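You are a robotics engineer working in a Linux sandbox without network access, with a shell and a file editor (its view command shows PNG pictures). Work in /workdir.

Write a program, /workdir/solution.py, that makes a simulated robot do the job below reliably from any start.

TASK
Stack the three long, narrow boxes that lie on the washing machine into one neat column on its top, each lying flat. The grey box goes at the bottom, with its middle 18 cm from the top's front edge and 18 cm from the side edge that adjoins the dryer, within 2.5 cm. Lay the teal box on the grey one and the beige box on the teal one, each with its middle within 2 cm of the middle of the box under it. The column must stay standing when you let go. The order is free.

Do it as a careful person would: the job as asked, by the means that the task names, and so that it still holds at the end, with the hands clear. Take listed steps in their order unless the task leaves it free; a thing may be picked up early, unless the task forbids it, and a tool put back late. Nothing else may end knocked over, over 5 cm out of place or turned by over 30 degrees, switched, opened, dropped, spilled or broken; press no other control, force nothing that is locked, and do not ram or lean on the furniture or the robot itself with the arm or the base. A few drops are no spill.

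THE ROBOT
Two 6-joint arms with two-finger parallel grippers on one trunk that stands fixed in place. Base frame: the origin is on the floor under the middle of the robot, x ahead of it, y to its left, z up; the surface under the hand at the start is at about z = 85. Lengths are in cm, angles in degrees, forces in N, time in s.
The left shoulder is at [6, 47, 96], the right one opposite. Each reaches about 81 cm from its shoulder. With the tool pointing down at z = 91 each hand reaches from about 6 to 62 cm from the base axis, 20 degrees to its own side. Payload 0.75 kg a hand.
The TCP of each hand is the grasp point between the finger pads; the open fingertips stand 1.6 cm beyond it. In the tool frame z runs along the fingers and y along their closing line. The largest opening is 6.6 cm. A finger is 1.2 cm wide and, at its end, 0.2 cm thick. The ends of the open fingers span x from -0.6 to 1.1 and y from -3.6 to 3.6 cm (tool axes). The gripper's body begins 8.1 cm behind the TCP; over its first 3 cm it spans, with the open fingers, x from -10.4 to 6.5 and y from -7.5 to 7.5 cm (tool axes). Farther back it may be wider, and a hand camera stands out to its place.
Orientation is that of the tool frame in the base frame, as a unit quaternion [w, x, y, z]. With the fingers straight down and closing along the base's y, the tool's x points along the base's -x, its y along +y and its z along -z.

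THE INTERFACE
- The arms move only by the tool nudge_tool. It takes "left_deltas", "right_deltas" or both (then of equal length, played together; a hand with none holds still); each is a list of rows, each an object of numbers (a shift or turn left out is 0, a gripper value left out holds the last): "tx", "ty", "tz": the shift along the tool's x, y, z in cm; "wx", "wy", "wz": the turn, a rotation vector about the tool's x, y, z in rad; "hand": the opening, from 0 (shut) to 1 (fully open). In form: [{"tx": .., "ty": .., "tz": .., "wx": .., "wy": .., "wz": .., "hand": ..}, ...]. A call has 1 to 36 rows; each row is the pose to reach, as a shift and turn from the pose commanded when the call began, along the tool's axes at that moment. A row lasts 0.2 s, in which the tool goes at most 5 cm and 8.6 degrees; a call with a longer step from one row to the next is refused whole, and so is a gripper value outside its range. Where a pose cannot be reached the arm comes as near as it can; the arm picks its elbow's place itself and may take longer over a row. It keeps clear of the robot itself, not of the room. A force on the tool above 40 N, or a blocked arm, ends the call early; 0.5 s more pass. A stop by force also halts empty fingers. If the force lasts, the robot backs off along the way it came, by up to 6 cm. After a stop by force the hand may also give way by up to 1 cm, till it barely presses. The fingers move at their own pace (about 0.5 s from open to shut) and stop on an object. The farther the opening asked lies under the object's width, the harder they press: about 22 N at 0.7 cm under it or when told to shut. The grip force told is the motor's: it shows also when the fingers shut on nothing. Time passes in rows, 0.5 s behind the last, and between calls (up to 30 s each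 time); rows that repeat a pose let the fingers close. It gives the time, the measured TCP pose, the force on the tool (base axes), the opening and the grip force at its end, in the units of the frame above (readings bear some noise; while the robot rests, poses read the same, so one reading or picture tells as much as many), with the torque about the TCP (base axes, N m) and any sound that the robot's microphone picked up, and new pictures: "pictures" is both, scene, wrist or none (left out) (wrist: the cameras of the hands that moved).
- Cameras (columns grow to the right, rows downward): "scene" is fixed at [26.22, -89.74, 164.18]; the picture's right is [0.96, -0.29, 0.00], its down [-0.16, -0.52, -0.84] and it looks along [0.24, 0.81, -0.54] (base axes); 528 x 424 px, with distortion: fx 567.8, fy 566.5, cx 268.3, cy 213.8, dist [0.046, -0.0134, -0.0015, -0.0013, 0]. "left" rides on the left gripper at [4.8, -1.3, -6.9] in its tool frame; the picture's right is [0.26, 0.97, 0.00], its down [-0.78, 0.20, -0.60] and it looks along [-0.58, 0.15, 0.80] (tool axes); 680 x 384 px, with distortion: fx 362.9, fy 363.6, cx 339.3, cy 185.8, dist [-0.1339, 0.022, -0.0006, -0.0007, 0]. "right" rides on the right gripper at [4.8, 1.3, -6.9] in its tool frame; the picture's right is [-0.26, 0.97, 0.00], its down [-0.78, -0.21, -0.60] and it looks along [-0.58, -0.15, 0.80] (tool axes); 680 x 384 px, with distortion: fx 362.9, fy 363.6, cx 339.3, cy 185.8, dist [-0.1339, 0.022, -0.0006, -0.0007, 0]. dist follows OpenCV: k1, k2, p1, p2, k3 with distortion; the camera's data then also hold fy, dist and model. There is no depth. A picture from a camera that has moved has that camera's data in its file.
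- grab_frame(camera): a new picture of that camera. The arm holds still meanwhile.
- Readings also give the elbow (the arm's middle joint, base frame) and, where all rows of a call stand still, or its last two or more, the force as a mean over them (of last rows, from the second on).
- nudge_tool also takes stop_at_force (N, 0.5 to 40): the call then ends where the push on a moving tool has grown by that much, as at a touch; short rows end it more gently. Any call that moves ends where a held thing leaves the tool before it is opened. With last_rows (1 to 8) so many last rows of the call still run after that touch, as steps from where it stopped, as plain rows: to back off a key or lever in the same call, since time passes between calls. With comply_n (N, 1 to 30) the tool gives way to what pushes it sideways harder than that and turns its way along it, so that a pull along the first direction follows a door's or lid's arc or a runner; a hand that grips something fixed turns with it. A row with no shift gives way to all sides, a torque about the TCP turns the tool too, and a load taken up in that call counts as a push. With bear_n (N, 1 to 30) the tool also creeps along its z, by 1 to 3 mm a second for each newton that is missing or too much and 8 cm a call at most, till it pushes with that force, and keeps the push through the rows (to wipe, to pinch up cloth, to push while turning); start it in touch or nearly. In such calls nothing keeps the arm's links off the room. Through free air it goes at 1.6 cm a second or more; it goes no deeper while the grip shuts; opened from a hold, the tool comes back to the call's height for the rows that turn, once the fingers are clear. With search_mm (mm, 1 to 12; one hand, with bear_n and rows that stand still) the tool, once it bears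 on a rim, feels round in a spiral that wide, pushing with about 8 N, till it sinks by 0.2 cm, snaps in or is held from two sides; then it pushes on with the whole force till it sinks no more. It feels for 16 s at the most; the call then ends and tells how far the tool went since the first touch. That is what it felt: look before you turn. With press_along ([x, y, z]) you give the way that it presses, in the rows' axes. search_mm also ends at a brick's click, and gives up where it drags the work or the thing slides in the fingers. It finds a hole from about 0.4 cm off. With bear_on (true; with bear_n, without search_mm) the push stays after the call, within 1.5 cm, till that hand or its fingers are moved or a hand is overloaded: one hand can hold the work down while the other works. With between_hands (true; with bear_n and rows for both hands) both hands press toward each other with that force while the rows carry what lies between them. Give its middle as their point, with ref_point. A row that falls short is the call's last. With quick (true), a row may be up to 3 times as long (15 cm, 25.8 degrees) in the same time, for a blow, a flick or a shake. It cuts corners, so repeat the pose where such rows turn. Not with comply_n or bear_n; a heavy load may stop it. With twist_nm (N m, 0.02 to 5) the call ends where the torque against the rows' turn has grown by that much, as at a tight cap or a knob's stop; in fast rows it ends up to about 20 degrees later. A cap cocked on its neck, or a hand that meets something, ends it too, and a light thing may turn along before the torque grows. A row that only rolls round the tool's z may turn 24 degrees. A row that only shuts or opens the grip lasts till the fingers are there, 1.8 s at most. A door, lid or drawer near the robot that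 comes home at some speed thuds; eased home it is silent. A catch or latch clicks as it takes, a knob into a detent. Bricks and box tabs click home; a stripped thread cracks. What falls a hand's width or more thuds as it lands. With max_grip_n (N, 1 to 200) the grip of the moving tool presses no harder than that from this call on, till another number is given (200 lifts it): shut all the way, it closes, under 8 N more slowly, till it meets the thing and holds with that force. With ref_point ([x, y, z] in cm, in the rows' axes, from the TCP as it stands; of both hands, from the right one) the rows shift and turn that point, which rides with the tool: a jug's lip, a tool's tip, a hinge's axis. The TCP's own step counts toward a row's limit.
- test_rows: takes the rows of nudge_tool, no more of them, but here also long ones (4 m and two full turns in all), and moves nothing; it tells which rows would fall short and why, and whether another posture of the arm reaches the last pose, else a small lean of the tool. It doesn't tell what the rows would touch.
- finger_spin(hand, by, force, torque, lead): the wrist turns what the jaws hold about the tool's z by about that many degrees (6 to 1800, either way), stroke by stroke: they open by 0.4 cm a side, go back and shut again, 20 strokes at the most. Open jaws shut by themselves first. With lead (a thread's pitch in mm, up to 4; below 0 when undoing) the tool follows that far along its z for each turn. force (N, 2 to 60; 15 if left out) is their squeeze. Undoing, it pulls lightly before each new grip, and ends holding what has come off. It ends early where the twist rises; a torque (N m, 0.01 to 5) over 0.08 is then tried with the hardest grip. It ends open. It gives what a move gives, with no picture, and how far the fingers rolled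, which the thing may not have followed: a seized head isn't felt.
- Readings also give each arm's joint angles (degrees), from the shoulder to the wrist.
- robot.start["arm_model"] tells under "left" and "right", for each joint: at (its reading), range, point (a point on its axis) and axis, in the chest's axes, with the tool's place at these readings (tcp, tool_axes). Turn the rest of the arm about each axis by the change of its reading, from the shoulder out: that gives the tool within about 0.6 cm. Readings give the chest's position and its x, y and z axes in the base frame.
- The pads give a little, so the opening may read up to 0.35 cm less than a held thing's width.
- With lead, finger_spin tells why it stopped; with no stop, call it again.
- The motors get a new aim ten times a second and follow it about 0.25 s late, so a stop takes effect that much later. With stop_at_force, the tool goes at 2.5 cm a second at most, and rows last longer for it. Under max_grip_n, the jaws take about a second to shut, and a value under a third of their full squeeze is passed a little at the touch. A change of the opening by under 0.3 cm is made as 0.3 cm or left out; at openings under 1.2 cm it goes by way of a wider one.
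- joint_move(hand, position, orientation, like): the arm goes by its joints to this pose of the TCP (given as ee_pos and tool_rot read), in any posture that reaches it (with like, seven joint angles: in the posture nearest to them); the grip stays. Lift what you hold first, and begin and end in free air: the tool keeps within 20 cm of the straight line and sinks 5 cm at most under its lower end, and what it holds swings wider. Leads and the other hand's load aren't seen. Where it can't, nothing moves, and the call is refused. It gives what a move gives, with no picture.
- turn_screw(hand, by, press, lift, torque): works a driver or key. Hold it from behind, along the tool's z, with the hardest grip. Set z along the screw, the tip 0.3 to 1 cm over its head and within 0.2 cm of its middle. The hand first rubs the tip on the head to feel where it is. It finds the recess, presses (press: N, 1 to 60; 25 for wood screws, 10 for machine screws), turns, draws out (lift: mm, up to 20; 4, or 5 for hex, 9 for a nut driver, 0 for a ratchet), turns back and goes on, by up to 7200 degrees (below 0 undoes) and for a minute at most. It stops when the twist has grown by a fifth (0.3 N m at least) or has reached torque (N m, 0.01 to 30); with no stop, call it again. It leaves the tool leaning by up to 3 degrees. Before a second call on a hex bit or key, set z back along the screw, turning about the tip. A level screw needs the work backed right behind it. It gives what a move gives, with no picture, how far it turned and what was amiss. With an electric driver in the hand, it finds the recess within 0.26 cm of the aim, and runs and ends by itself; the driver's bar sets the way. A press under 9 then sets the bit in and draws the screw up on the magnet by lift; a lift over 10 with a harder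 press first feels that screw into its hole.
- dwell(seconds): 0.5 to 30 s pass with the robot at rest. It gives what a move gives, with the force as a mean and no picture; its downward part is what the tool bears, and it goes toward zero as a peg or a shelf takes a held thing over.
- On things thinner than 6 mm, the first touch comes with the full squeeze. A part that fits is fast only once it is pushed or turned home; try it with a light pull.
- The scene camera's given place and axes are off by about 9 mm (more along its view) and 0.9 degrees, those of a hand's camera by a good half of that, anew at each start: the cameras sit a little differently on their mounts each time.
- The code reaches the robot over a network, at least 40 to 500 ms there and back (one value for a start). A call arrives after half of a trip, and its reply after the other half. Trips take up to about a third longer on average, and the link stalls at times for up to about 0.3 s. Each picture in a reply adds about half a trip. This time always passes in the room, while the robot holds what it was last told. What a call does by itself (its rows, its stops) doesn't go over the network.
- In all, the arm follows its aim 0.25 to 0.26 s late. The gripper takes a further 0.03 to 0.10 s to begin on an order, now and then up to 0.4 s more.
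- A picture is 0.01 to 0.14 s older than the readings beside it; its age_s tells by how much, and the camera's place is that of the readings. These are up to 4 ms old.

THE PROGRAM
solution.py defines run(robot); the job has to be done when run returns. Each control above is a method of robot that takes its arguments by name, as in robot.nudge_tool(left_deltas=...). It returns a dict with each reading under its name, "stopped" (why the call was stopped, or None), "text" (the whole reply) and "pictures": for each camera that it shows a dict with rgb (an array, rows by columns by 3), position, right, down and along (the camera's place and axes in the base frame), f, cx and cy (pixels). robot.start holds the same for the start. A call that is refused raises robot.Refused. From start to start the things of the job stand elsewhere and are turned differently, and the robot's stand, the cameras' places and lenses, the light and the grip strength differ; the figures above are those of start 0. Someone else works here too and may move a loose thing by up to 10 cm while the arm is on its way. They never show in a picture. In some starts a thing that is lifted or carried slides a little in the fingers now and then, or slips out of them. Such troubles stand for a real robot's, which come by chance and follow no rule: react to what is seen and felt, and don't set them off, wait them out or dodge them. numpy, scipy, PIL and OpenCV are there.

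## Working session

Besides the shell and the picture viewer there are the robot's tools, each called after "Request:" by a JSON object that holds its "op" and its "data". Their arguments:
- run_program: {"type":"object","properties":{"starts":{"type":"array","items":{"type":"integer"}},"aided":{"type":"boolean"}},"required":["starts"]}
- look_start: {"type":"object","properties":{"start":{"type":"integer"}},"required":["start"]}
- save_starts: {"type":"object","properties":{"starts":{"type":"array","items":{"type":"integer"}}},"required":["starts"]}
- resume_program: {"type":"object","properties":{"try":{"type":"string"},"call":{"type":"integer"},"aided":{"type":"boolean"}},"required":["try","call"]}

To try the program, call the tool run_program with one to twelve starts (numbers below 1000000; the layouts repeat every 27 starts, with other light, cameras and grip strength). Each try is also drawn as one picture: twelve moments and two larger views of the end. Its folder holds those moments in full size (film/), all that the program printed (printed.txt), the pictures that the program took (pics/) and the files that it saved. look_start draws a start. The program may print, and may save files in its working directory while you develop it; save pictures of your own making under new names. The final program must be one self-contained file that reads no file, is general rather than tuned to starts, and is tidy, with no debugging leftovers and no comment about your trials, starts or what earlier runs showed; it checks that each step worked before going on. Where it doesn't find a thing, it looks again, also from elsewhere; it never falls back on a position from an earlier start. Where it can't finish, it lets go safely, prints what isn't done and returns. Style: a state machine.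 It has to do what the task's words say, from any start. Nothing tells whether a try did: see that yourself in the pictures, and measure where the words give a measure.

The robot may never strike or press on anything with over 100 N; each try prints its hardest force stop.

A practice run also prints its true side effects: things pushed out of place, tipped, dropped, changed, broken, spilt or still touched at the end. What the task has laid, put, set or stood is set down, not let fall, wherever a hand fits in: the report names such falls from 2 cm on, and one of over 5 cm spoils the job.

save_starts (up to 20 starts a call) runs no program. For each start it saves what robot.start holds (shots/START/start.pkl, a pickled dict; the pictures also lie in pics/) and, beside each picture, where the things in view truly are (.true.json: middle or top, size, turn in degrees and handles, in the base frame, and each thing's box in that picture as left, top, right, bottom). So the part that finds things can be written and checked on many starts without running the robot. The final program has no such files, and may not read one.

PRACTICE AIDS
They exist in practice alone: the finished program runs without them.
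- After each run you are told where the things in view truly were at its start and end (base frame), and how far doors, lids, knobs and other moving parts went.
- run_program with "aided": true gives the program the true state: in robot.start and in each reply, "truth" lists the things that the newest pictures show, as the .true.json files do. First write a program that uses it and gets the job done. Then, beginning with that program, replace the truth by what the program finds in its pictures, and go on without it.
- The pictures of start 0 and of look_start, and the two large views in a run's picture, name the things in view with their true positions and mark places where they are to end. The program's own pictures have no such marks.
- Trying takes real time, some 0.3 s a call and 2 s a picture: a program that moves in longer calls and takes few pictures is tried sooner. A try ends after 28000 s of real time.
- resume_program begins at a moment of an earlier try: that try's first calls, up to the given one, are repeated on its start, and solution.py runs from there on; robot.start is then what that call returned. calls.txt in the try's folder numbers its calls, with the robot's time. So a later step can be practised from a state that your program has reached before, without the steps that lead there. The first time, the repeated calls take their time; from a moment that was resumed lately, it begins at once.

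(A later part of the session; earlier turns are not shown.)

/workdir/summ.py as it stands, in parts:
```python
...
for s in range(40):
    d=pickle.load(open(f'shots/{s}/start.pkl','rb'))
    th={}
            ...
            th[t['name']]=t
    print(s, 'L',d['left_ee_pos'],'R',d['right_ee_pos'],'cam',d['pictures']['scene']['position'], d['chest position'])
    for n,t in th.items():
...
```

```bash
cd /workdir; cat > mosaic.py <<'E'
import pickle, sys, numpy as np, cv2
def mos(starts, cam, cols, out, scale=1.0):
    ims=[]
    for s in starts:
        d=pickle.load(open(f'shots/{s}/start.pkl','rb'))
        im=d['pictures'][cam]['rgb'][:,:,::-1].copy()
        if cam=='scene': 
            c=np.zeros((480,640,3),np.uint8); h,w=im.shape[:2]; k=min(480/h,640/w); im=cv2.resize(im,None,fx=k,fy=k); c[:im.shape[0],:im.shape[1]]=im[:480,:640]; im=c
        else:
            im=cv2.resize(im,(680,384))
        im=cv2.resize(im,None,fx=scale,fy=scale,interpolation=cv2.INTER_AREA)
        cv2.putText(im,str(s),(5,20),0,0.7,(0,0,255),2)
        ims.append(im)
    while len(ims)%cols: ims.append(np.zeros_like(ims[0]))
    cv2.imwrite(out,np.vstack([np.hstack(ims[i:i+cols]) for i in range(0,len(ims),cols)]))
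mos(range(0,12),'scene',4,'m_scene0.png',0.75)
mos(range(12,24),'scene',4,'m_scene1.png',0.75)
mos(range(0,12),'right',3,'m_right0.png',0.8)
for s in range(40):
    d=pickle.load(open(f'shots/{s}/start.pkl','rb'))
    print(s,[(c,p['rgb'].shape,p['f'],p['cx'],p['cy'],list(p.get('dist',[]))) for c,p in d['pictures'].items() if c!='left'])
E
python3 mosaic.py | sed 's/np.float64//g' | head -14
```

```text
0 [('scene', (424, 528, 3), 567.8, 268.3, 213.8, [(0.046), (-0.0134), (-0.0015), (-0.0013), (0.0)]), ('right', (384, 680, 3), 362.9, 339.3, 185.8, [(-0.1339), (0.022), (-0.0006), (-0.0007), (0.0)])]
1 [('scene', (424, 528, 3), 567.8, 268.3, 213.8, [(0.046), (-0.0134), (-0.0015), (-0.0013), (0.0)]), ('right', (384, 680, 3), 362.9, 339.3, 185.8, [(-0.1339), (0.022), (-0.0006), (-0.0007), (0.0)])]
2 [('scene', (424, 528, 3), 482.4, 268.3, 213.8, [(0.046), (-0.0134), (-0.0015), (-0.0013), (0.0)]), ('right', (384, 680, 3), 362.9, 339.3, 185.8, [(-0.1339), (0.022), (-0.0006), (-0.0007), (0.0)])]
3 [('scene', (424, 528, 3), 404.8, 268.3, 213.8, [(0.046), (-0.0134), (-0.0015), (-0.0013), (0.0)]), ('right', (384, 680, 3), 362.9, 339.3, 185.8, [(-0.1339), (0.022), (-0.0006), (-0.0007), (0.0)])]
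4 [('scene', (424, 528, 3), 567.8, 268.3, 213.8, [(0.046), (-0.0134), (-0.0015), (-0.0013), (0.0)]), ('right', (384, 680, 3), 362.9, 339.3, 185.8, [(-0.1339), (0.022), (-0.0006), (-0.0007), (0.0)])]
5 [('scene', (424, 528, 3), 567.8, 268.3, 213.8, [(0.046), (-0.0134), (-0.0015), (-0.0013), (0.0)]), ('right', (384, 680, 3), 362.9, 339.3, 185.8, [(-0.1339), (0.022), (-0.0006), (-0.0007), (0.0)])]
6 [('scene', (424, 528, 3), 567.8, 268.3, 213.8, [(0.046), (-0.0134), (-0.0015), (-0.0013), (0.0)]), ('right', (384, 680, 3), 362.9, 339.3, 185.8, [(-0.1339), (0.022), (-0.0006), (-0.0007), (0.0)])]
7 [('scene', (424, 528, 3), 454.2, 268.3, 213.8, [(0.046), (-0.0134), (-0.0015), (-0.0013), (0.0)]), ('right', (384, 680, 3), 362.9, 339.3, 185.8, [(-0.1339), (0.022), (-0.0006), (-0.0007), (0.0)])]
8 [('scene', (424, 528, 3), 567.8, 268.3, 213.8, [(0.046), (-0.0134), (-0.0015), (-0.0013), (0.0)]), ('right', (384, 680, 3), 362.9, 339.3, 185.8, [(-0.1339), (0.022), (-0.0006), (-0.0007), (0.0)])]
9 [('scene', (424, 528, 3), 448.8, 268.3, 213.8, [(0.046), (-0.0134), (-0.0015), (-0.0013), (0.0)]), ('right', (384, 680, 3), 362.9, 339.3, 185.8, [(-0.1339), (0.022), (-0.0006), (-0.0007), (0.0)])]
10 [('scene', (424, 528, 3), 567.8, 268.3, 213.8, [(0.046), (-0.0134), (-0.0015), (-0.0013), (0.0)]), ('right', (384, 680, 3), 362.9, 339.3, 185.8, [(-0.1339), (0.022), (-0.0006), (-0.0007), (0.0)])]
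11 [('scene', (424, 528, 3), 500.0, 268.3, 213.8, [(0.046), (-0.0134), (-0.0015), (-0.0013), (0.0)]), ('right', (384, 680, 3), 362.9, 339.3, 185.8, [(-0.1339), (0.022), (-0.0006), (-0.0007), (0.0)])]
12 [('scene', (424, 528, 3), 450.7, 268.3, 213.8, [(0.046), (-0.0134), (-0.0015), (-0.0013), (0.0)]), ('right', (384, 680, 3), 362.9, 339.3, 185.8, [(-0.1339), (0.022), (-0.0006), (-0.0007), (0.0)])]
13 [('scene', (424, 528, 3), 445.0, 268.3, 213.8, [(0.046), (-0.0134), (-0.0015), (-0.0013), (0.0)]), ('right', (384, 680, 3), 362.9, 339.3, 185.8, [(-0.1339), (0.022), (-0.0006), (-0.0007), (0.0)])]
```

View /workdir/m_scene0.png

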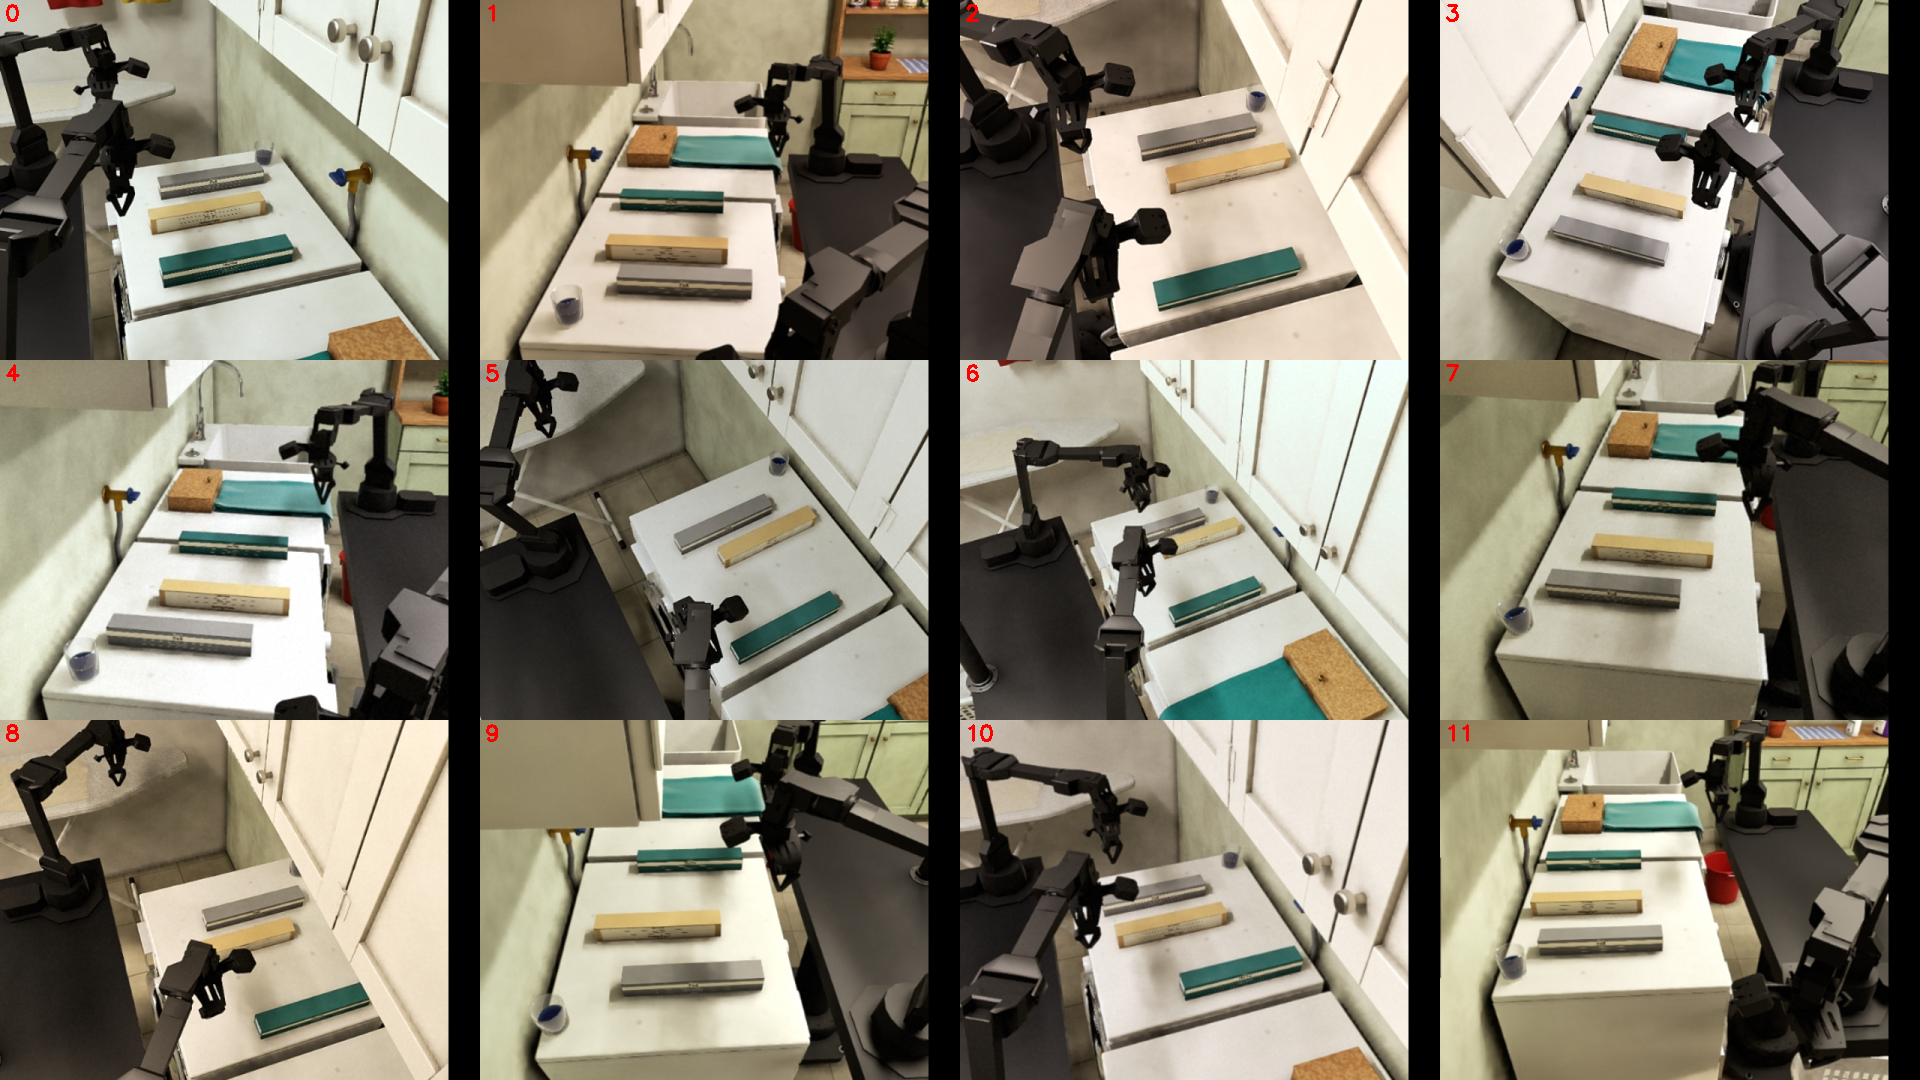

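View /workdir/m_right0.png

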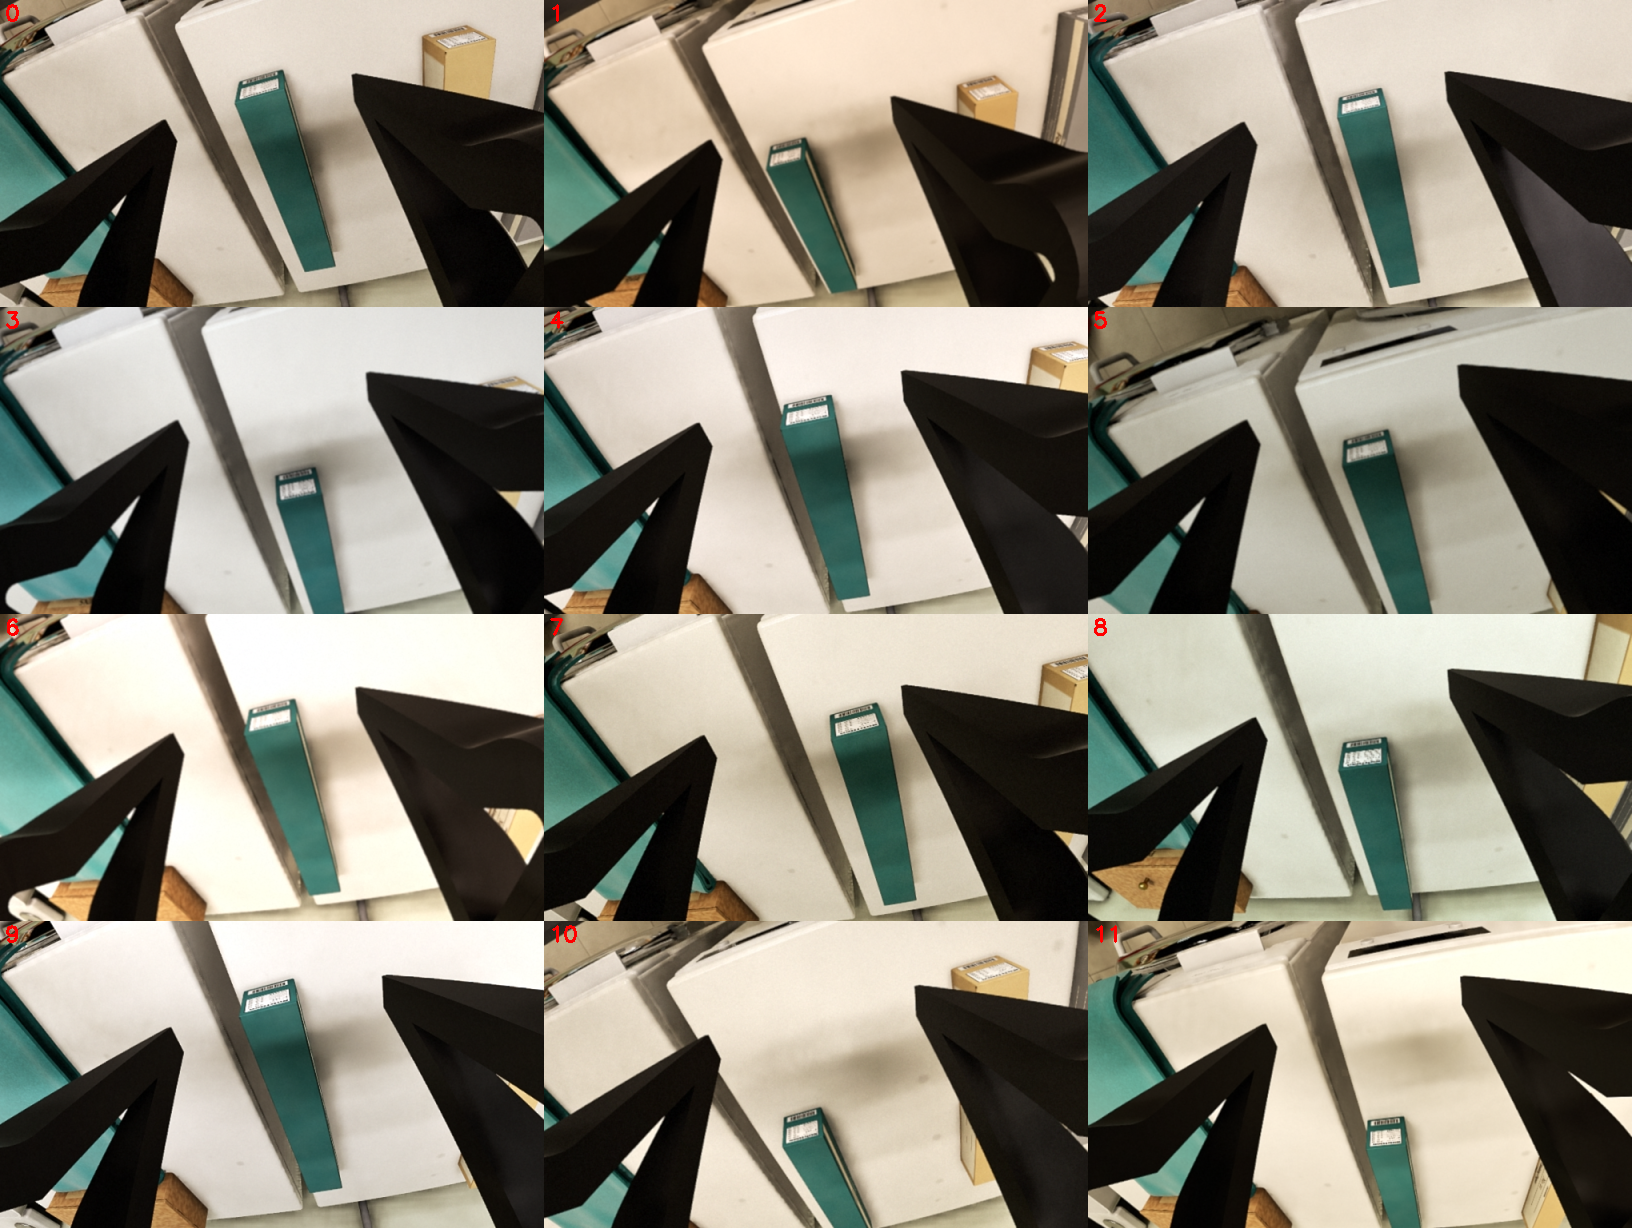

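Request:
{"op": "look_start", "data": {"start": 11}}

```text
clock: 0.0
left_ee_pos: [29.11, 75.13, 103.95]
left_tool_rot: [-0.012, 0.0, 1.0, -0.014]
left_ft_force: [0.6, 0.4, 0.5]
left_wrist_torque: [0.01, -0.02, 0.0]
left_opening: 6.61
left_gripper_force: 0.0
left_joint angles: [-50.6, 2.4, 0.0, 91.2, -0.1, 88.6, -50.6]
left_elbow: [10.6, 52.51, 125.7]
right_ee_pos: [27.8, -8.09, 105.07]
right_tool_rot: [-0.003, -0.001, 1.0, -0.005]
right_ft_force: [0.0, 0.8, 0.1]
right_wrist_torque: [0.0, -0.01, 0.02]
right_opening: 6.61
right_gripper_force: 0.0
right_joint angles: [60.7, 18.0, 0.0, 67.5, 0.1, 95.2, 60.6]
right_elbow: [13.3, -34.01, 122.69]
chest position: [0.01, -0.01, 96.01]
chest axes: [[1.0, -0.0002, 0.0], [0.0002, 1.0, 0.0], [0.0, 0.0, 1.0]]
pictures: runs/003_start11/pics/000_scene.png, runs/003_start11/pics/000_right.png, runs/003_start11/pics/000_left.png
```

```bash
cd /workdir; python3 -c "
import pickle,cv2,numpy as np
a=pickle.load(open('shots/0/start.pkl','rb'))['pictures']['scene']['rgb'][:,:,::-1]
b=pickle.load(open('shots/2/start.pkl','rb'))['pictures']['scene']['rgb'][:,:,::-1]
g=lambda im:(255*(im/255.)**0.6).astype(np.uint8)
A=cv2.resize(g(a[20:400,40:440]),None,fx=2.4,fy=2.4,interpolation=cv2.INTER_CUBIC)
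B=cv2.resize(g(b[20:400,40:440]),None,fx=2.4,fy=2.4,interpolation=cv2.INTER_CUBIC)
cv2.imwrite('z.png',np.hstack([A,B]))
"
```

```text
(no output)
```

View /workdir/z.png

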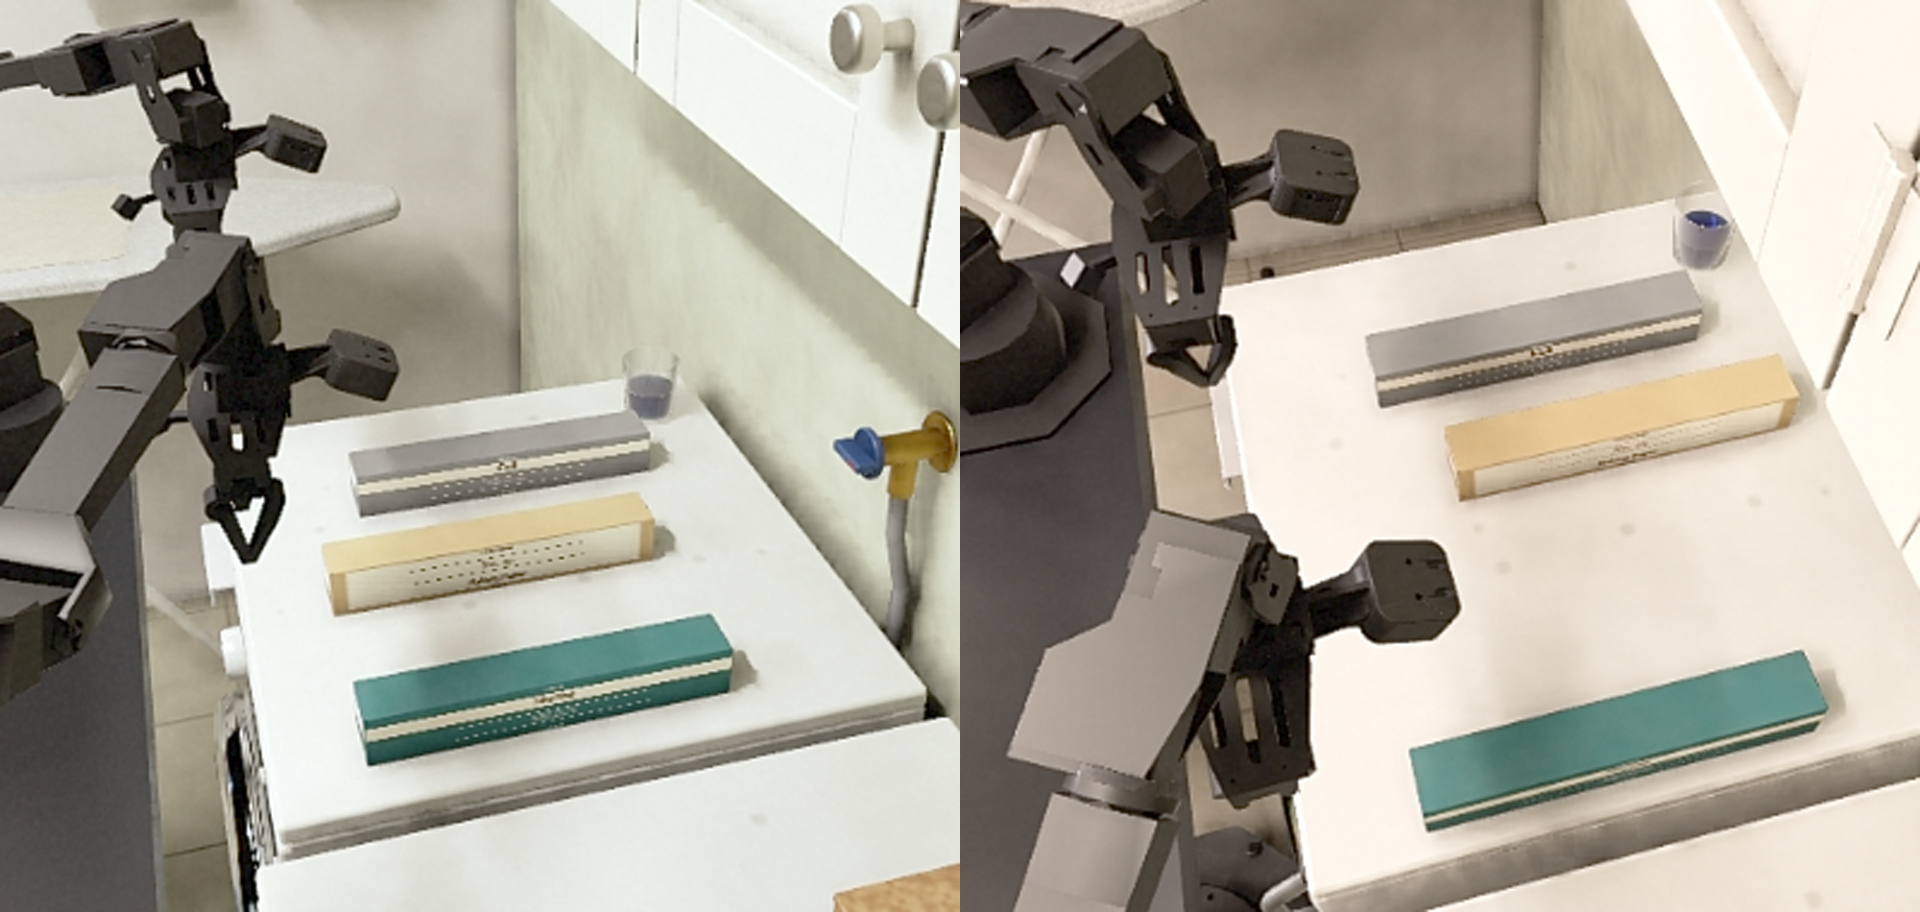

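View /workdir/runs/003_start11/pics/000_right.png

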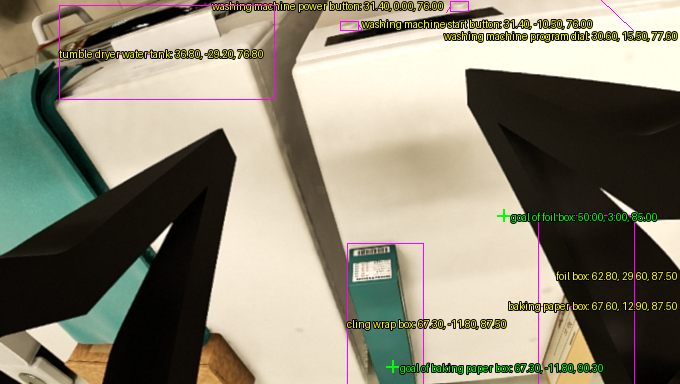

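```bash
cd /workdir; ls -R runs | head -30
```

```text
runs:
003_start11

runs/003_start11:
pics

runs/003_start11/pics:
000_left.json
000_left.png
000_right.json
000_right.png
000_scene.json
000_scene.png
```

```bash
mkdir -p /workdir/dev; cd /workdir; cat > dev/explib.py <<'E'
import pickle, numpy as np
from scipy.spatial.transform import Rotation as Rot
DOWN = np.diag([-1.0, 1.0, -1.0])
def toolR(yaw=0, pitch=0, roll=0):
    return Rot.from_euler('ZXY', [yaw, roll, -pitch], degrees=True).as_matrix() @ DOWN
def quatR(q): return Rot.from_quat([q[1], q[2], q[3], q[0]]).as_matrix()
class Rig:
    def __init__(s, robot):
        s.r = robot; s.last = robot.start; s.log = [('start', robot.start, None)]
        s.cmd = {h: s.meas(h) for h in ('left', 'right')}
        s.truth = {}
        s.note(robot.start)
    def note(s, rep):
        t = rep.get('truth')
        if t:
            for x in (t['things'] if isinstance(t, dict) else t): s.truth[x['name']] = x
    def meas(s, h): return np.array(s.last[h + '_ee_pos']), quatR(s.last[h + '_tool_rot'])
    def rec(s, tag, rep):
        s.note(rep)
        if 'left_ee_pos' in rep or 'right_ee_pos' in rep: s.last = {**s.last, **rep}
        s.log.append((tag, rep, dict(s.cmd)))
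    def go(s, h, p, R, tag='', hand=None, step=3.0, hold=1, **kw):
        p = np.array(p, float); p0, R0 = s.cmd[h]
        d = R0.T @ (p - p0); w = Rot.from_matrix(R0.T @ R).as_rotvec()
        n = int(max(1, np.ceil(np.linalg.norm(d) / step), np.ceil(np.degrees(np.linalg.norm(w)) / 6)))
        rows = []
        for k in list(range(1, n + 1)) + [n] * hold:
            r = dict(zip(('tx', 'ty', 'tz', 'wx', 'wy', 'wz'), map(float, np.r_[d, w] * k / n)))
            if hand is not None: r['hand'] = hand
            rows.append(r)
        rep = s.r.nudge_tool(**{h + '_deltas': rows}, **kw)
        s.cmd[h] = (p, R)
        s.rec(tag, rep)
        pm, Rm = s.meas(h)
        print(len(s.log) - 1, tag, h, 't', rep['clock'], 'cmd', p.round(2), 'err', (pm - p).round(2), 'rot', np.degrees(Rot.from_matrix(Rm @ R.T).as_rotvec()).round(1),
              'F', rep[h + '_ft_force'], 'open', rep[h + '_opening'], 'gf', rep[h + '_gripper_force'], 'stop', rep['stopped'])
        if rep['stopped']: print(rep['text']); s.cmd[h] = s.meas(h)
        return rep
    def save(s): pickle.dump(s.log, open('log.pkl', 'wb'))
E
cat > dev/e1.py <<'E'
def run(robot):
    g = Rig(robot)
    try:
        print(robot.start.keys()); print(robot.start['truth'])
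        c = np.array(g.truth['foil box']['centre'])
        rep = g.go('right', [25, -15, 116], toolR(0, 0), 'over', pictures='both'); print(rep['text']); print(rep.keys())
        g.go('left', [27, 22, 116], toolR(0, 0), 'over', pictures='both')
        g.go('left', c + [-14, 0, 20], toolR(0, 10), 'over2', pictures='wrist')
        R = toolR(0, 25)
        g.go('left', c + [-6, 0, 12], R, 'hover', pictures='wrist')
        g.go('left', c + [0, 0, 7], R, 'hover2', pictures='both')
        g.go('left', c + [0, 0.3, 7], R, 'small')
        g.go('left', c + [0, 0.6, 7], R, 'small')
        g.go('left', c + [0, 0.3, 7], R, 'small')
        g.go('left', c + [0, 0, 7], R, 'small')
        g.go('left', c + [0, -0.3, 7], R, 'small')
        g.go('left', c + [0, 0, 7], R, 'small', pictures='wrist')
        p = c + [0, 0, 1.0] + (g.cmd['left'][0] - g.meas('left')[0])
        g.go('left', p, R, 'down', step=1.5, pictures='both')
        rep = g.go('left', p, R, 'grip', hand=0.0, max_grip_n=10, hold=5, pictures='both'); print(rep['text'])
        g.go('left', p + [0, 0, 5], R, 'lift', step=1.5, pictures='both'); print(g.truth['foil box'])
        rep = robot.dwell(seconds=2); print(rep['text']); g.rec('dwell', rep)
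        rep = robot.grab_frame(camera='scene'); print(rep['text'], rep.keys()); g.rec('grab', rep); print(g.truth['foil box'])
        g.go('left', p + [-4, 0, 5], R, 'move', step=1.5, pictures='both'); print(g.truth['foil box'])
        g.go('left', p + [-4, 0, 0], R, 'set', step=1, pictures='both'); print(g.truth['foil box'])
        g.go('left', p + [-4, 0, -0.5], R, 'set', step=1); 
        g.go('left', p + [-4, 0, -1], R, 'set', step=1); 
        g.go('left', p + [-4, 0, -0.2], R, 'set', step=1); 
        g.go('left', p + [-4, 0, -0.2], R, 'open', hand=1.0, hold=3, pictures='both'); print(g.truth['foil box'])
        g.go('left', p + [-4, 0, 8], R, 'up', pictures='both'); print(g.truth['foil box'])
        g.go('left', [38, 5, 112], toolR(0, 0), 'look', pictures='both')
        g.go('left', [45, 3, 103], toolR(0, 25), 'far', pictures='both')
        g.go('left', [43, -2, 100], toolR(0, 30), 'far', pictures='wrist')
        g.go('left', [27, 30, 116], toolR(0, 0), 'back', pictures='wrist')
        c = np.array(g.truth['cling wrap box']['centre'])
        g.go('right', c + [-14, 0, 20], toolR(0, 10), 'over2', pictures='wrist')
        g.go('right', c + [0, 0, 7], R, 'hover2', pictures='both')
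        g.go('right', [25, -15, 116], toolR(0, 0), 'over', pictures='both')
    finally:
        g.save()
E
cat dev/explib.py dev/e1.py > solution.py
```

```text
(no output)
```

Request:
{"op": "run_program", "data": {"starts": [0], "aided": true}}

```text
start 0: the program ran to its end; ended at 66 s after 30 calls; force stops 0; side effects: none; picture: runs/004_start0/film.png
truly, at the start (base frame, cm): foil box middle [55.2, 26.7, 87.5], turned 0.0 degrees; washing machine top top [54.5, 15.0, 85.0], turned -90.0 degrees; cling wrap box middle [49.9, -8.2, 87.5], turned 0.0 degrees; baking paper box middle [50.2, 11.5, 87.5], turned 0.0 degrees; washing machine start button middle [26.4, -10.5, 76.0], slid to -0.0 (shut 0.0, open 0.2); washing machine power button middle [26.4, 0.0, 76.0], slid to -0.0 (shut 0.0, open 0.2); washing machine program dial middle [25.6, 15.5, 77.6], turned to 0.0 degrees (shut 0.0, open 315.0); tumble dryer water tank middle [31.8, -29.2, 76.8], slid to 0.0 (shut 0.0, open 20.0); washing machine soap drawer middle [34.7, 33.5, 77.0], slid to 0.0 (shut 0.0, open 20.0)
truly, at the end (base frame, cm): foil box middle [51.5, 26.5, 87.5], turned -1.0 degrees; cling wrap box middle [49.9, -8.2, 87.5], turned 0.0 degrees; baking paper box middle [50.2, 11.5, 87.5], turned 0.0 degrees; washing machine soap drawer middle [34.7, 33.5, 77.0], slid to 0.0 (shut 0.0, open 20.0); washing machine start button middle [26.4, -10.5, 76.0], slid to -0.0 (shut 0.0, open 0.2); washing machine program dial middle [25.6, 15.5, 77.6], turned to 0.0 degrees (shut 0.0, open 315.0); tumble dryer water tank middle [31.8, -29.2, 76.8], slid to 0.0 (shut 0.0, open 20.0)
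truly, parts that move: washing machine start button slides from 0 (shut) to 2 (open) mm: -0 at the start, -0 to -0 on the way, -0 at the end; washing machine power button slides from 0 (shut) to 2 (open) mm: -0 at the start, -0 to -0 on the way, -0 at the end; washing machine program dial turns from 0 (shut) to 315 (open) degrees: 0 at the start, 0 to 0 on the way, 0 at the end; tumble dryer water tank slides from 0 (shut) to 200 (open) mm: 0 at the start, 0 to 0 on the way, 0 at the end; washing machine soap drawer slides from 0 (shut) to 200 (open) mm: 0 at the start, 0 to 0 on the way, 0 at the end; washing machine water valve turns from 0 (shut) to 90 (open) degrees: 90 at the start, 90 to 90 on the way, 90 at the end
ntre': [54.8, 26.7, 89.6], 'size': [31.0, 5.0, 5.0], 'yaw': 0.0, 'tilt': 2, 'foot_top_z': [86.7, 92.5]}
17 move left t 32.4 cmd [51.33 26.84 93.6 ] err [-0.11  0.05 -1.85] rot [0.7 2.2 0.1] F [19.8, -8.9, -3.7] open 4.93 gf 10.6 stop None
{'name': 'foil box', 'centre': [51.1, 26.7, 90.3], 'size': [31.0, 5.0, 5.0], 'yaw': 0.0, 'tilt': 1, 'foot_top_z': [87.5, 93.0]}
18 set left t 34.9 cmd [51.33 26.84 88.6 ] err [ 0.07 -0.06  0.4 ] rot [-0.4  0.   0.3] F [3.7, -1.5, 6.3] open 4.93 gf 10.5 stop None
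{'name': 'foil box', 'centre': [51.3, 26.6, 87.5], 'size': [31.0, 5.0, 5.0], 'yaw': -1.0, 'tilt': 0, 'foot_top_z': [85.0, 90.1]}
19 set left t 36.6 cmd [51.33 26.84 88.1 ] err [ 0.25 -0.14  0.83] rot [-0.7 -0.5 -0. ] F [-1.5, -0.6, 10.0] open 4.9 gf 10.5 stop None
20 set left t 37.9 cmd [51.33 26.84 87.6 ] err [ 0.37 -0.16  1.25] rot [-0.9 -1.   0.2] F [4.8, -3.2, 15.1] open 4.93 gf 10.1 stop None
21 set left t 39.2 cmd [51.33 26.84 88.4 ] err [ 0.27 -0.15  0.45] rot [-0.9 -0.7  0.2] F [-3.9, 1.9, 1.0] open 4.9 gf 10.0 stop None
22 open left t 41.6 cmd [51.33 26.84 88.4 ] err [ 0.25 -0.15  0.45] rot [-0.7 -0.7  0.2] F [-0.9, 0.1, 0.0] open 6.61 gf 0.0 stop None
{'name': 'foil box', 'centre': [51.5, 26.5, 87.5], 'size': [31.0, 5.0, 5.0], 'yaw': -1.0, 'tilt': 0, 'foot_top_z': [85.0, 90.0]}
23 up left t 43.7 cmd [51.33 26.84 96.6 ] err [-0.22  0.16 -1.69] rot [0.8 2.  0.3] F [-2.0, 1.6, -10.1] open 6.61 gf 0.1 stop None
{'name': 'foil box', 'centre': [51.5, 26.5, 87.5], 'size': [31.0, 5.0, 5.0], 'yaw': -1.0, 'tilt': 0, 'foot_top_z': [85.0, 90.0]}
24 look left t 46.9 cmd [ 38.   5. 112.] err [ 2.47  3.77 -2.58] rot [ 0.3 -4.2  0.1] F [-5.8, 8.8, -2.4] open 6.61 gf 0.0 stop None
25 far left t 49.5 cmd [ 45.   3. 103.] err [ 3.13  3.52 -3.76] rot [ 1.6 -2.8 -0.1] F [20.1, -23.6, 5.8] open 6.61 gf 0.0 stop None
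26 far left t 51.6 cmd [ 43.  -2. 100.] err [ 3.06  3.96 -2.24] rot [ 0.5 -3.7  0. ] F [-13.1, 23.5, -4.0] open 6.61 gf 0.0 stop None
27 back left t 55.7 cmd [ 27.  30. 116.] err [ 2.19  3.47 -3.68] rot [ 0.2 -4.2 -0.1] F [11.7, -8.0, 7.7] open 6.61 gf 0.2 stop None
28 over2 right t 58.2 cmd [ 35.9  -8.2 107.5] err [-0.23  0.12  0.52] rot [0.  0.1 0. ] F [-11.0, -15.5, -7.7] open 6.61 gf 0.0 stop None
29 hover2 right t 61.0 cmd [49.9 -8.2 94.5] err [-0.13 -0.09  0.58] rot [0.6 0.4 0.1] F [-5.7, -5.2, 0.9] open 6.61 gf 0.0 stop None
30 over right t 64.9 cmd [ 25. -15. 116.] err [ 0.42  0.06 -1.06] rot [-1.   0.3 -0.1] F [0.5, -1.0, -8.1] open 6.61 gf 0.2 stop None
```

```bash
cd /workdir; ls runs/004_start0 runs/004_start0/pics | head -40; head -c 9000 runs/004_start0/printed.txt | cut -c1-400; cat runs/004_start0/calls.txt | head -5 | cut -c1-300
```

```text
runs/004_start0:
calls.txt
film
film.png
log.pkl
pics
printed.txt
solution.py

runs/004_start0/pics:
000_left.json
000_left.png
000_right.json
000_right.png
000_scene.json
000_scene.png
001_right.json
001_right.png
001_scene.json
001_scene.png
002_left.json
002_left.png
002_scene.json
002_scene.png
003_left.json
003_left.png
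004_left.json
004_left.png
005_left.json
005_left.png
005_scene.json
005_scene.png
012_left.json
012_left.png
013_left.json
013_left.png
013_scene.json
013_scene.png
014_left.json
014_left.png
dict_keys(['stopped', 'text', 'clock', 'left_ee_pos', 'left_tool_rot', 'left_ft_force', 'left_wrist_torque', 'left_opening', 'left_gripper_force', 'left_joint angles', 'left_elbow', 'right_ee_pos', 'right_tool_rot', 'right_ft_force', 'right_wrist_torque', 'right_opening', 'right_gripper_force', 'right_joint angles', 'right_elbow', 'chest position', 'chest axes', 'truth', 'pictures', 'arm_model'])
[{'name': 'foil box', 'centre': [55.2, 26.7, 87.5], 'size': [31.0, 5.0, 5.0], 'yaw': 0.0, 'tilt': 0, 'foot_top_z': [85.0, 90.0]}, {'name': 'washing machine top', 'top': [54.5, 15.0, 85.0], 'size': [58.0, 53.0], 'yaw': -90.0}, {'name': 'cling wrap box', 'centre': [49.9, -8.2, 87.5], 'size': [31.0, 5.0, 5.0], 'yaw': 0.0, 'tilt': 0, 'foot_top_z': [85.0, 90.0]}, {'name': 'baking paper box', 'centre': 
1 over right t 2.0 cmd [ 25. -15. 116.] err [ 0.11  0.12 -0.36] rot [-0.5  0.2  0.1] F [8.0, 15.7, 8.8] open 6.61 gf 0.1 stop None
clock: 2.0
left_ee_pos: [28.12, 21.59, 113.71]
left_tool_rot: [-0.003, 0.001, 1.0, 0.003]
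left_ft_force: [3.5, -3.5, 5.7]
left_wrist_torque: [0.19, 0.28, -0.02]
left_opening: 6.61
left_gripper_force: 0.0
left_joint angles: [49.0, -2.2, 0.0, 77.8, 0.0, 104.9, 48.8]
left_elbow: [9.21, 43.4, 126.2]
right_ee_pos: [25.11, -14.88, 115.64]
right_tool_rot: [-0.002, -0.001, 1.0, -0.004]
right_ft_force: [8.0, 15.7, 8.8]
right_wrist_torque: [0.28, -0.17, -0.02]
right_opening: 6.61
right_gripper_force: 0.1
right_joint angles: [59.2, 6.8, 0.0, 62.7, 0.0, 111.1, 59.1]
right_elbow: [10.81, -38.91, 125.09]
right joints allow a turn about the tool's z of: [110.0, -230.0]
chest position: [-0.0, 0.01, 96.0]
chest axes: [[1.0, 0.0, 0.0], [0.0, 1.0, 0.0], [0.0, 0.0, 1.0]]
dict_keys(['stopped', 'text', 'clock', 'left_ee_pos', 'left_tool_rot', 'left_ft_force', 'left_wrist_torque', 'left_opening', 'left_gripper_force', 'left_joint angles', 'left_elbow', 'right_ee_pos', 'right_tool_rot', 'right_ft_force', 'right_wrist_torque', 'right_opening', 'right_gripper_force', 'right_joint angles', 'right_elbow', "right joints allow a turn about the tool's z of", 'chest position'
2 over left t 3.7 cmd [ 27.  22. 116.] err [ 0.26 -0.15 -0.98] rot [ 1.1  1.  -0.1] F [0.2, 1.5, -9.7] open 6.61 gf 0.0 stop None
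3 over2 left t 6.4 cmd [ 41.2  26.7 107.5] err [ 0.1  -0.01  0.53] rot [-0.9 -0.6  0.1] F [1.3, -2.2, 7.7] open 6.61 gf 0.1 stop None
4 hover left t 8.6 cmd [49.2 26.7 99.5] err [-0.17 -0.22  0.79] rot [-0.7 -0.1 -0.4] F [3.1, -2.3, 7.0] open 6.61 gf 0.0 stop None
5 hover2 left t 10.5 cmd [55.2 26.7 94.5] err [-0.32  0.08  0.  ] rot [-0.2  0.7 -0. ] F [-15.4, 6.6, -1.2] open 6.61 gf 0.0 stop None
6 small left t 12.2 cmd [55.2 27.  94.5] err [-0.14 -0.16  0.08] rot [-0.2  0.3 -0. ] F [-4.8, 2.0, 2.7] open 6.61 gf 0.1 stop None
7 small left t 13.5 cmd [55.2 27.3 94.5] err [ 0.02 -0.16  0.09] rot [-0.2  0.2  0.1] F [-2.4, 0.0, 3.1] open 6.61 gf 0.1 stop None
8 small left t 14.8 cmd [55.2 27.  94.5] err [0.01 0.11 0.07] rot [-0.1  0.3  0.1] F [-1.2, 0.3, 2.2] open 6.61 gf 0.1 stop None
9 small left t 16.1 cmd [55.2 26.7 94.5] err [-0.11  0.06  0.06] rot [-0.3  0.2 -0.1] F [-11.9, 7.0, -1.3] open 6.61 gf 0.0 stop None
10 small left t 17.5 cmd [55.2 26.4 94.5] err [-0.19  0.08 -0.12] rot [-0.2  0.3 -0. ] F [-17.6, 9.7, -3.5] open 6.61 gf 0.1 stop None
11 small left t 18.8 cmd [55.2 26.7 94.5] err [-0.13 -0.14 -0.1 ] rot [-0.2  0.3  0.1] F [-7.0, 1.9, -0.1] open 6.61 gf 0.0 stop None
12 down left t 20.9 cmd [55.33 26.84 88.6 ] err [ 0.01 -0.22  0.58] rot [-0.4 -0.3 -0.1] F [2.9, -1.8, 6.2] open 6.61 gf 0.2 stop None
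13 grip left t 24.4 cmd [55.33 26.84 88.6 ] err [-0.02 -0.11  0.36] rot [-0.4 -0.3 -0.2] F [0.8, -0.5, 5.9] open 4.93 gf 10.4 stop None
clock: 24.4
left_ee_pos: [55.31, 26.73, 88.96]
left_tool_rot: [0.219, 0.001, 0.976, -0.004]
left_ft_force: [0.8, -0.5, 5.9]
left_mean force: [2.05, -1.01, 5.54]
left_wrist_torque: [-0.01, 0.22, 0.07]
left_opening: 4.93
left_gripper_force: 10.4
left_joint angles: [26.3, 26.1, 0.0, 90.1, -15.8, 41.7, 35.9]
left_elbow: [22.59, 38.8, 120.31]
right_ee_pos: [25.06, -15.16, 115.78]
right_tool_rot: [-0.002, 0.0, 1.0, -0.004]
right_ft_force: [3.0, 6.0, 2.4]
right_mean force: [3.27, 6.21, 2.43]
right_wrist_torque: [0.09, -0.06, -0.01]
right_opening: 6.61
right_gripper_force: 0.0
right_joint angles: [59.1, 6.3, 0.0, 63.0, 0.0, 111.2, 59.1]
right_elbow: [10.7, -39.08, 125.19]
left joints allow a turn about the tool's z of: [210.0, -140.0]
chest position: [-0.01, 0.01, 96.0]
chest axes: [[1.0, 0.0, 0.0001], [0.0, 1.0, 0.0], [-0.0001, 0.0, 1.0]]
14 lift left t 26.7 cmd [55.33 26.84 93.6 ] err [-0.52  0.1  -2.74] rot [0.9 3.  0.2] F [-2.2, 1.6, -12.6] open 4.93 gf 10.4 stop None
{'name': 'foil box', 'centre': [54.7, 26.8, 89.4], 'size': [31.0, 5.0, 5.0], 'yaw': 0.0, 'tilt': 2, 'foot_top_z': [86.4, 92.4]}
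clock: 30.0
left_ee_pos: [54.9, 26.92, 91.08]
left_tool_rot: [0.194, 0.0, 0.981, 0.007]
left_ft_force: [1.5, -1.3, -11.1]
left_mean force: [0.79, -0.44, -11.72]
left_wrist_torque: [-0.07, -0.26, -0.07]
left_opening: 4.93
left_gripper_force: 11.0
left_joint angles: [26.2, 25.3, 0.0, 86.3, -13.7, 49.4, 33.4]
left_elbow: [22.29, 39.01, 120.61]
right_ee_pos: [25.05, -15.19, 115.82]
right_tool_rot: [-0.002, 0.0, 1.0, -0.004]
right_ft_force: [2.6, 5.2, 1.4]
right_mean force: [2.83, 5.27, 1.78]
right_wrist_torque: [0.1, -0.02, -0.03]
right_opening: 6.61
right_gripper_force: 0.1
right_joint angles: [59.1, 6.2, 0.0, 63.0, 0.0, 111.3, 59.1]
right_elbow: [10.7, -39.08, 125.19]
chest position: [-0.0, 0.01, 96.0]
chest axes: [[1.0, 0.0, 0.0], [0.0, 1.0, 0.0], [0.0, 0.0, 1.0]]
taken dict_keys(['stopped', 'text', 'taken', 'truth', 'pictures'])
{'name': 'foil box', 'centre': [54.8, 26.7, 89.6], 'size': [31.0, 5.0, 5.0], 'yaw': 0.0, 'tilt': 2, 'foot_top_z': [86.7, 92.5]}
17 move left t 32.4 cmd [51.33 26.84 93.6 ] err [-0.11  0.05 -1.85] rot [0.7 2.2 0.1] F [19.8, -8.9, -3.7] open 4.93 gf 10.6 stop None
{'name': 'foil box', 'centre': [51.1, 26.7, 90.3], 'size': [31.0, 5.0, 5.0], 'yaw': 0.0, 'tilt': 1, 'foot_top_z': [87.5, 93.0]}
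18 set left t 34.9 cmd [51.33 26.84 88.6 ] err [ 0.07 -0.06  0.4 ] rot [-0.4  0.   0.3] F [3.7, -1.5, 6.3] open 4.93 gf 10.5 stop None
{'name': 'foil box', 'centre': [51.3, 26.6, 87.5], 'size': [31.0, 5.0, 5.0], 'yaw': -1.0, 'tilt': 0, 'foot_top_z': [85.0, 90.1]}
19 set left t 36.6 cmd [51.33 26.84 88.1 ] err [ 0.25 -0.14  0.83] rot [-0.7 -0.5 -0. ] F [-1.5, -0.6, 10.0] open 4.9 gf 10.5 stop None
20 set left t 37.9 cmd [51.33 26.84 87.6 ] err [ 0.37 -0.16  1.25] rot [-0.9 -1.   0.2] F [4.8, -3.2, 15.1] open 4.93 gf 10.1 stop None
21 set left t 39.2 cmd [51.33 26.84 88.4 ] err [ 0.27 -0.15  0.45] rot [-0.9 -0.7  0.2] F [-3.9, 1.9, 1.0] open 4.9 gf 10.0 stop None
22 open left t 41.6 cmd [51.33 26.84 88.4 ] err [ 0.25 -0.15  0.45] rot [-0.7 -0.7  0.2] F [-0.9, 0.1, 0.0] open 6.61 gf 0.0 stop None
{'name': 'foil box', 'centre': [51.5, 26.5, 87.5], 'size': [31.0, 5.0, 5.0], 'yaw': -1.0, 'tilt': 0, 'foot_top_z': [85.0, 90.0]}
23 up left t 43.7 cmd [51.33 26.84 96.6 ] err [-0.22  0.16 -1.69] rot [0.8 2.  0.3] F [-2.0, 1.6, -10.1] open 6.61 gf 0.1 stop None
{'name': 'foil box', 'centre': [51.5, 26.5, 87.5], 'size': [31.0, 5.0, 5.0], 'yaw': -1.0, 'tilt': 0, 'foot_top_z': [85.0, 90.0]}
24 look left t 46.9 cmd [ 38.   5. 112.] err [ 2.47  3.77 -2.58] rot [ 0.3 -4.2  0.1] F [-5.8, 8.8, -2.4] open 6.61 gf 0.0 stop None
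25 far left t 49.5 cmd [ 45.   3. 103.] err [ 3.13  3.52 -3.76] rot [ 1.6 -2.8 -0.1] F [20.1, -23.6, 5.8] open 6.61 gf 0.0 stop None
26 far left t 51.6 cmd [ 43.  -2. 100.] err [ 3.06  3.96 -2.24] rot [ 0.5 -3.7  0. ] F [-13.1, 23.5, -4.0] open 6.61 gf 0.0 stop None
27 back left t 55.7 cmd [ 27.  30. 116.] err [ 2.19  3.47 -3.68] rot [ 0.2 -4.2 -0.1] F [11.7, -8.0, 7.7] open 6.61 gf 0.2 stop None
28 over2 right t 58.2 cmd [ 35.9  -8.2 107.5] err [-0.23  0.12  0.52] rot [0.  0.1 0. ] F [-11.0, -15.5, -7.7] open 6.61 gf 0.0 stop None
29 hove
1 2.0 s nudge_tool
2 3.7 s nudge_tool
3 6.4 s nudge_tool
4 8.6 s nudge_tool
5 10.5 s nudge_tool
```

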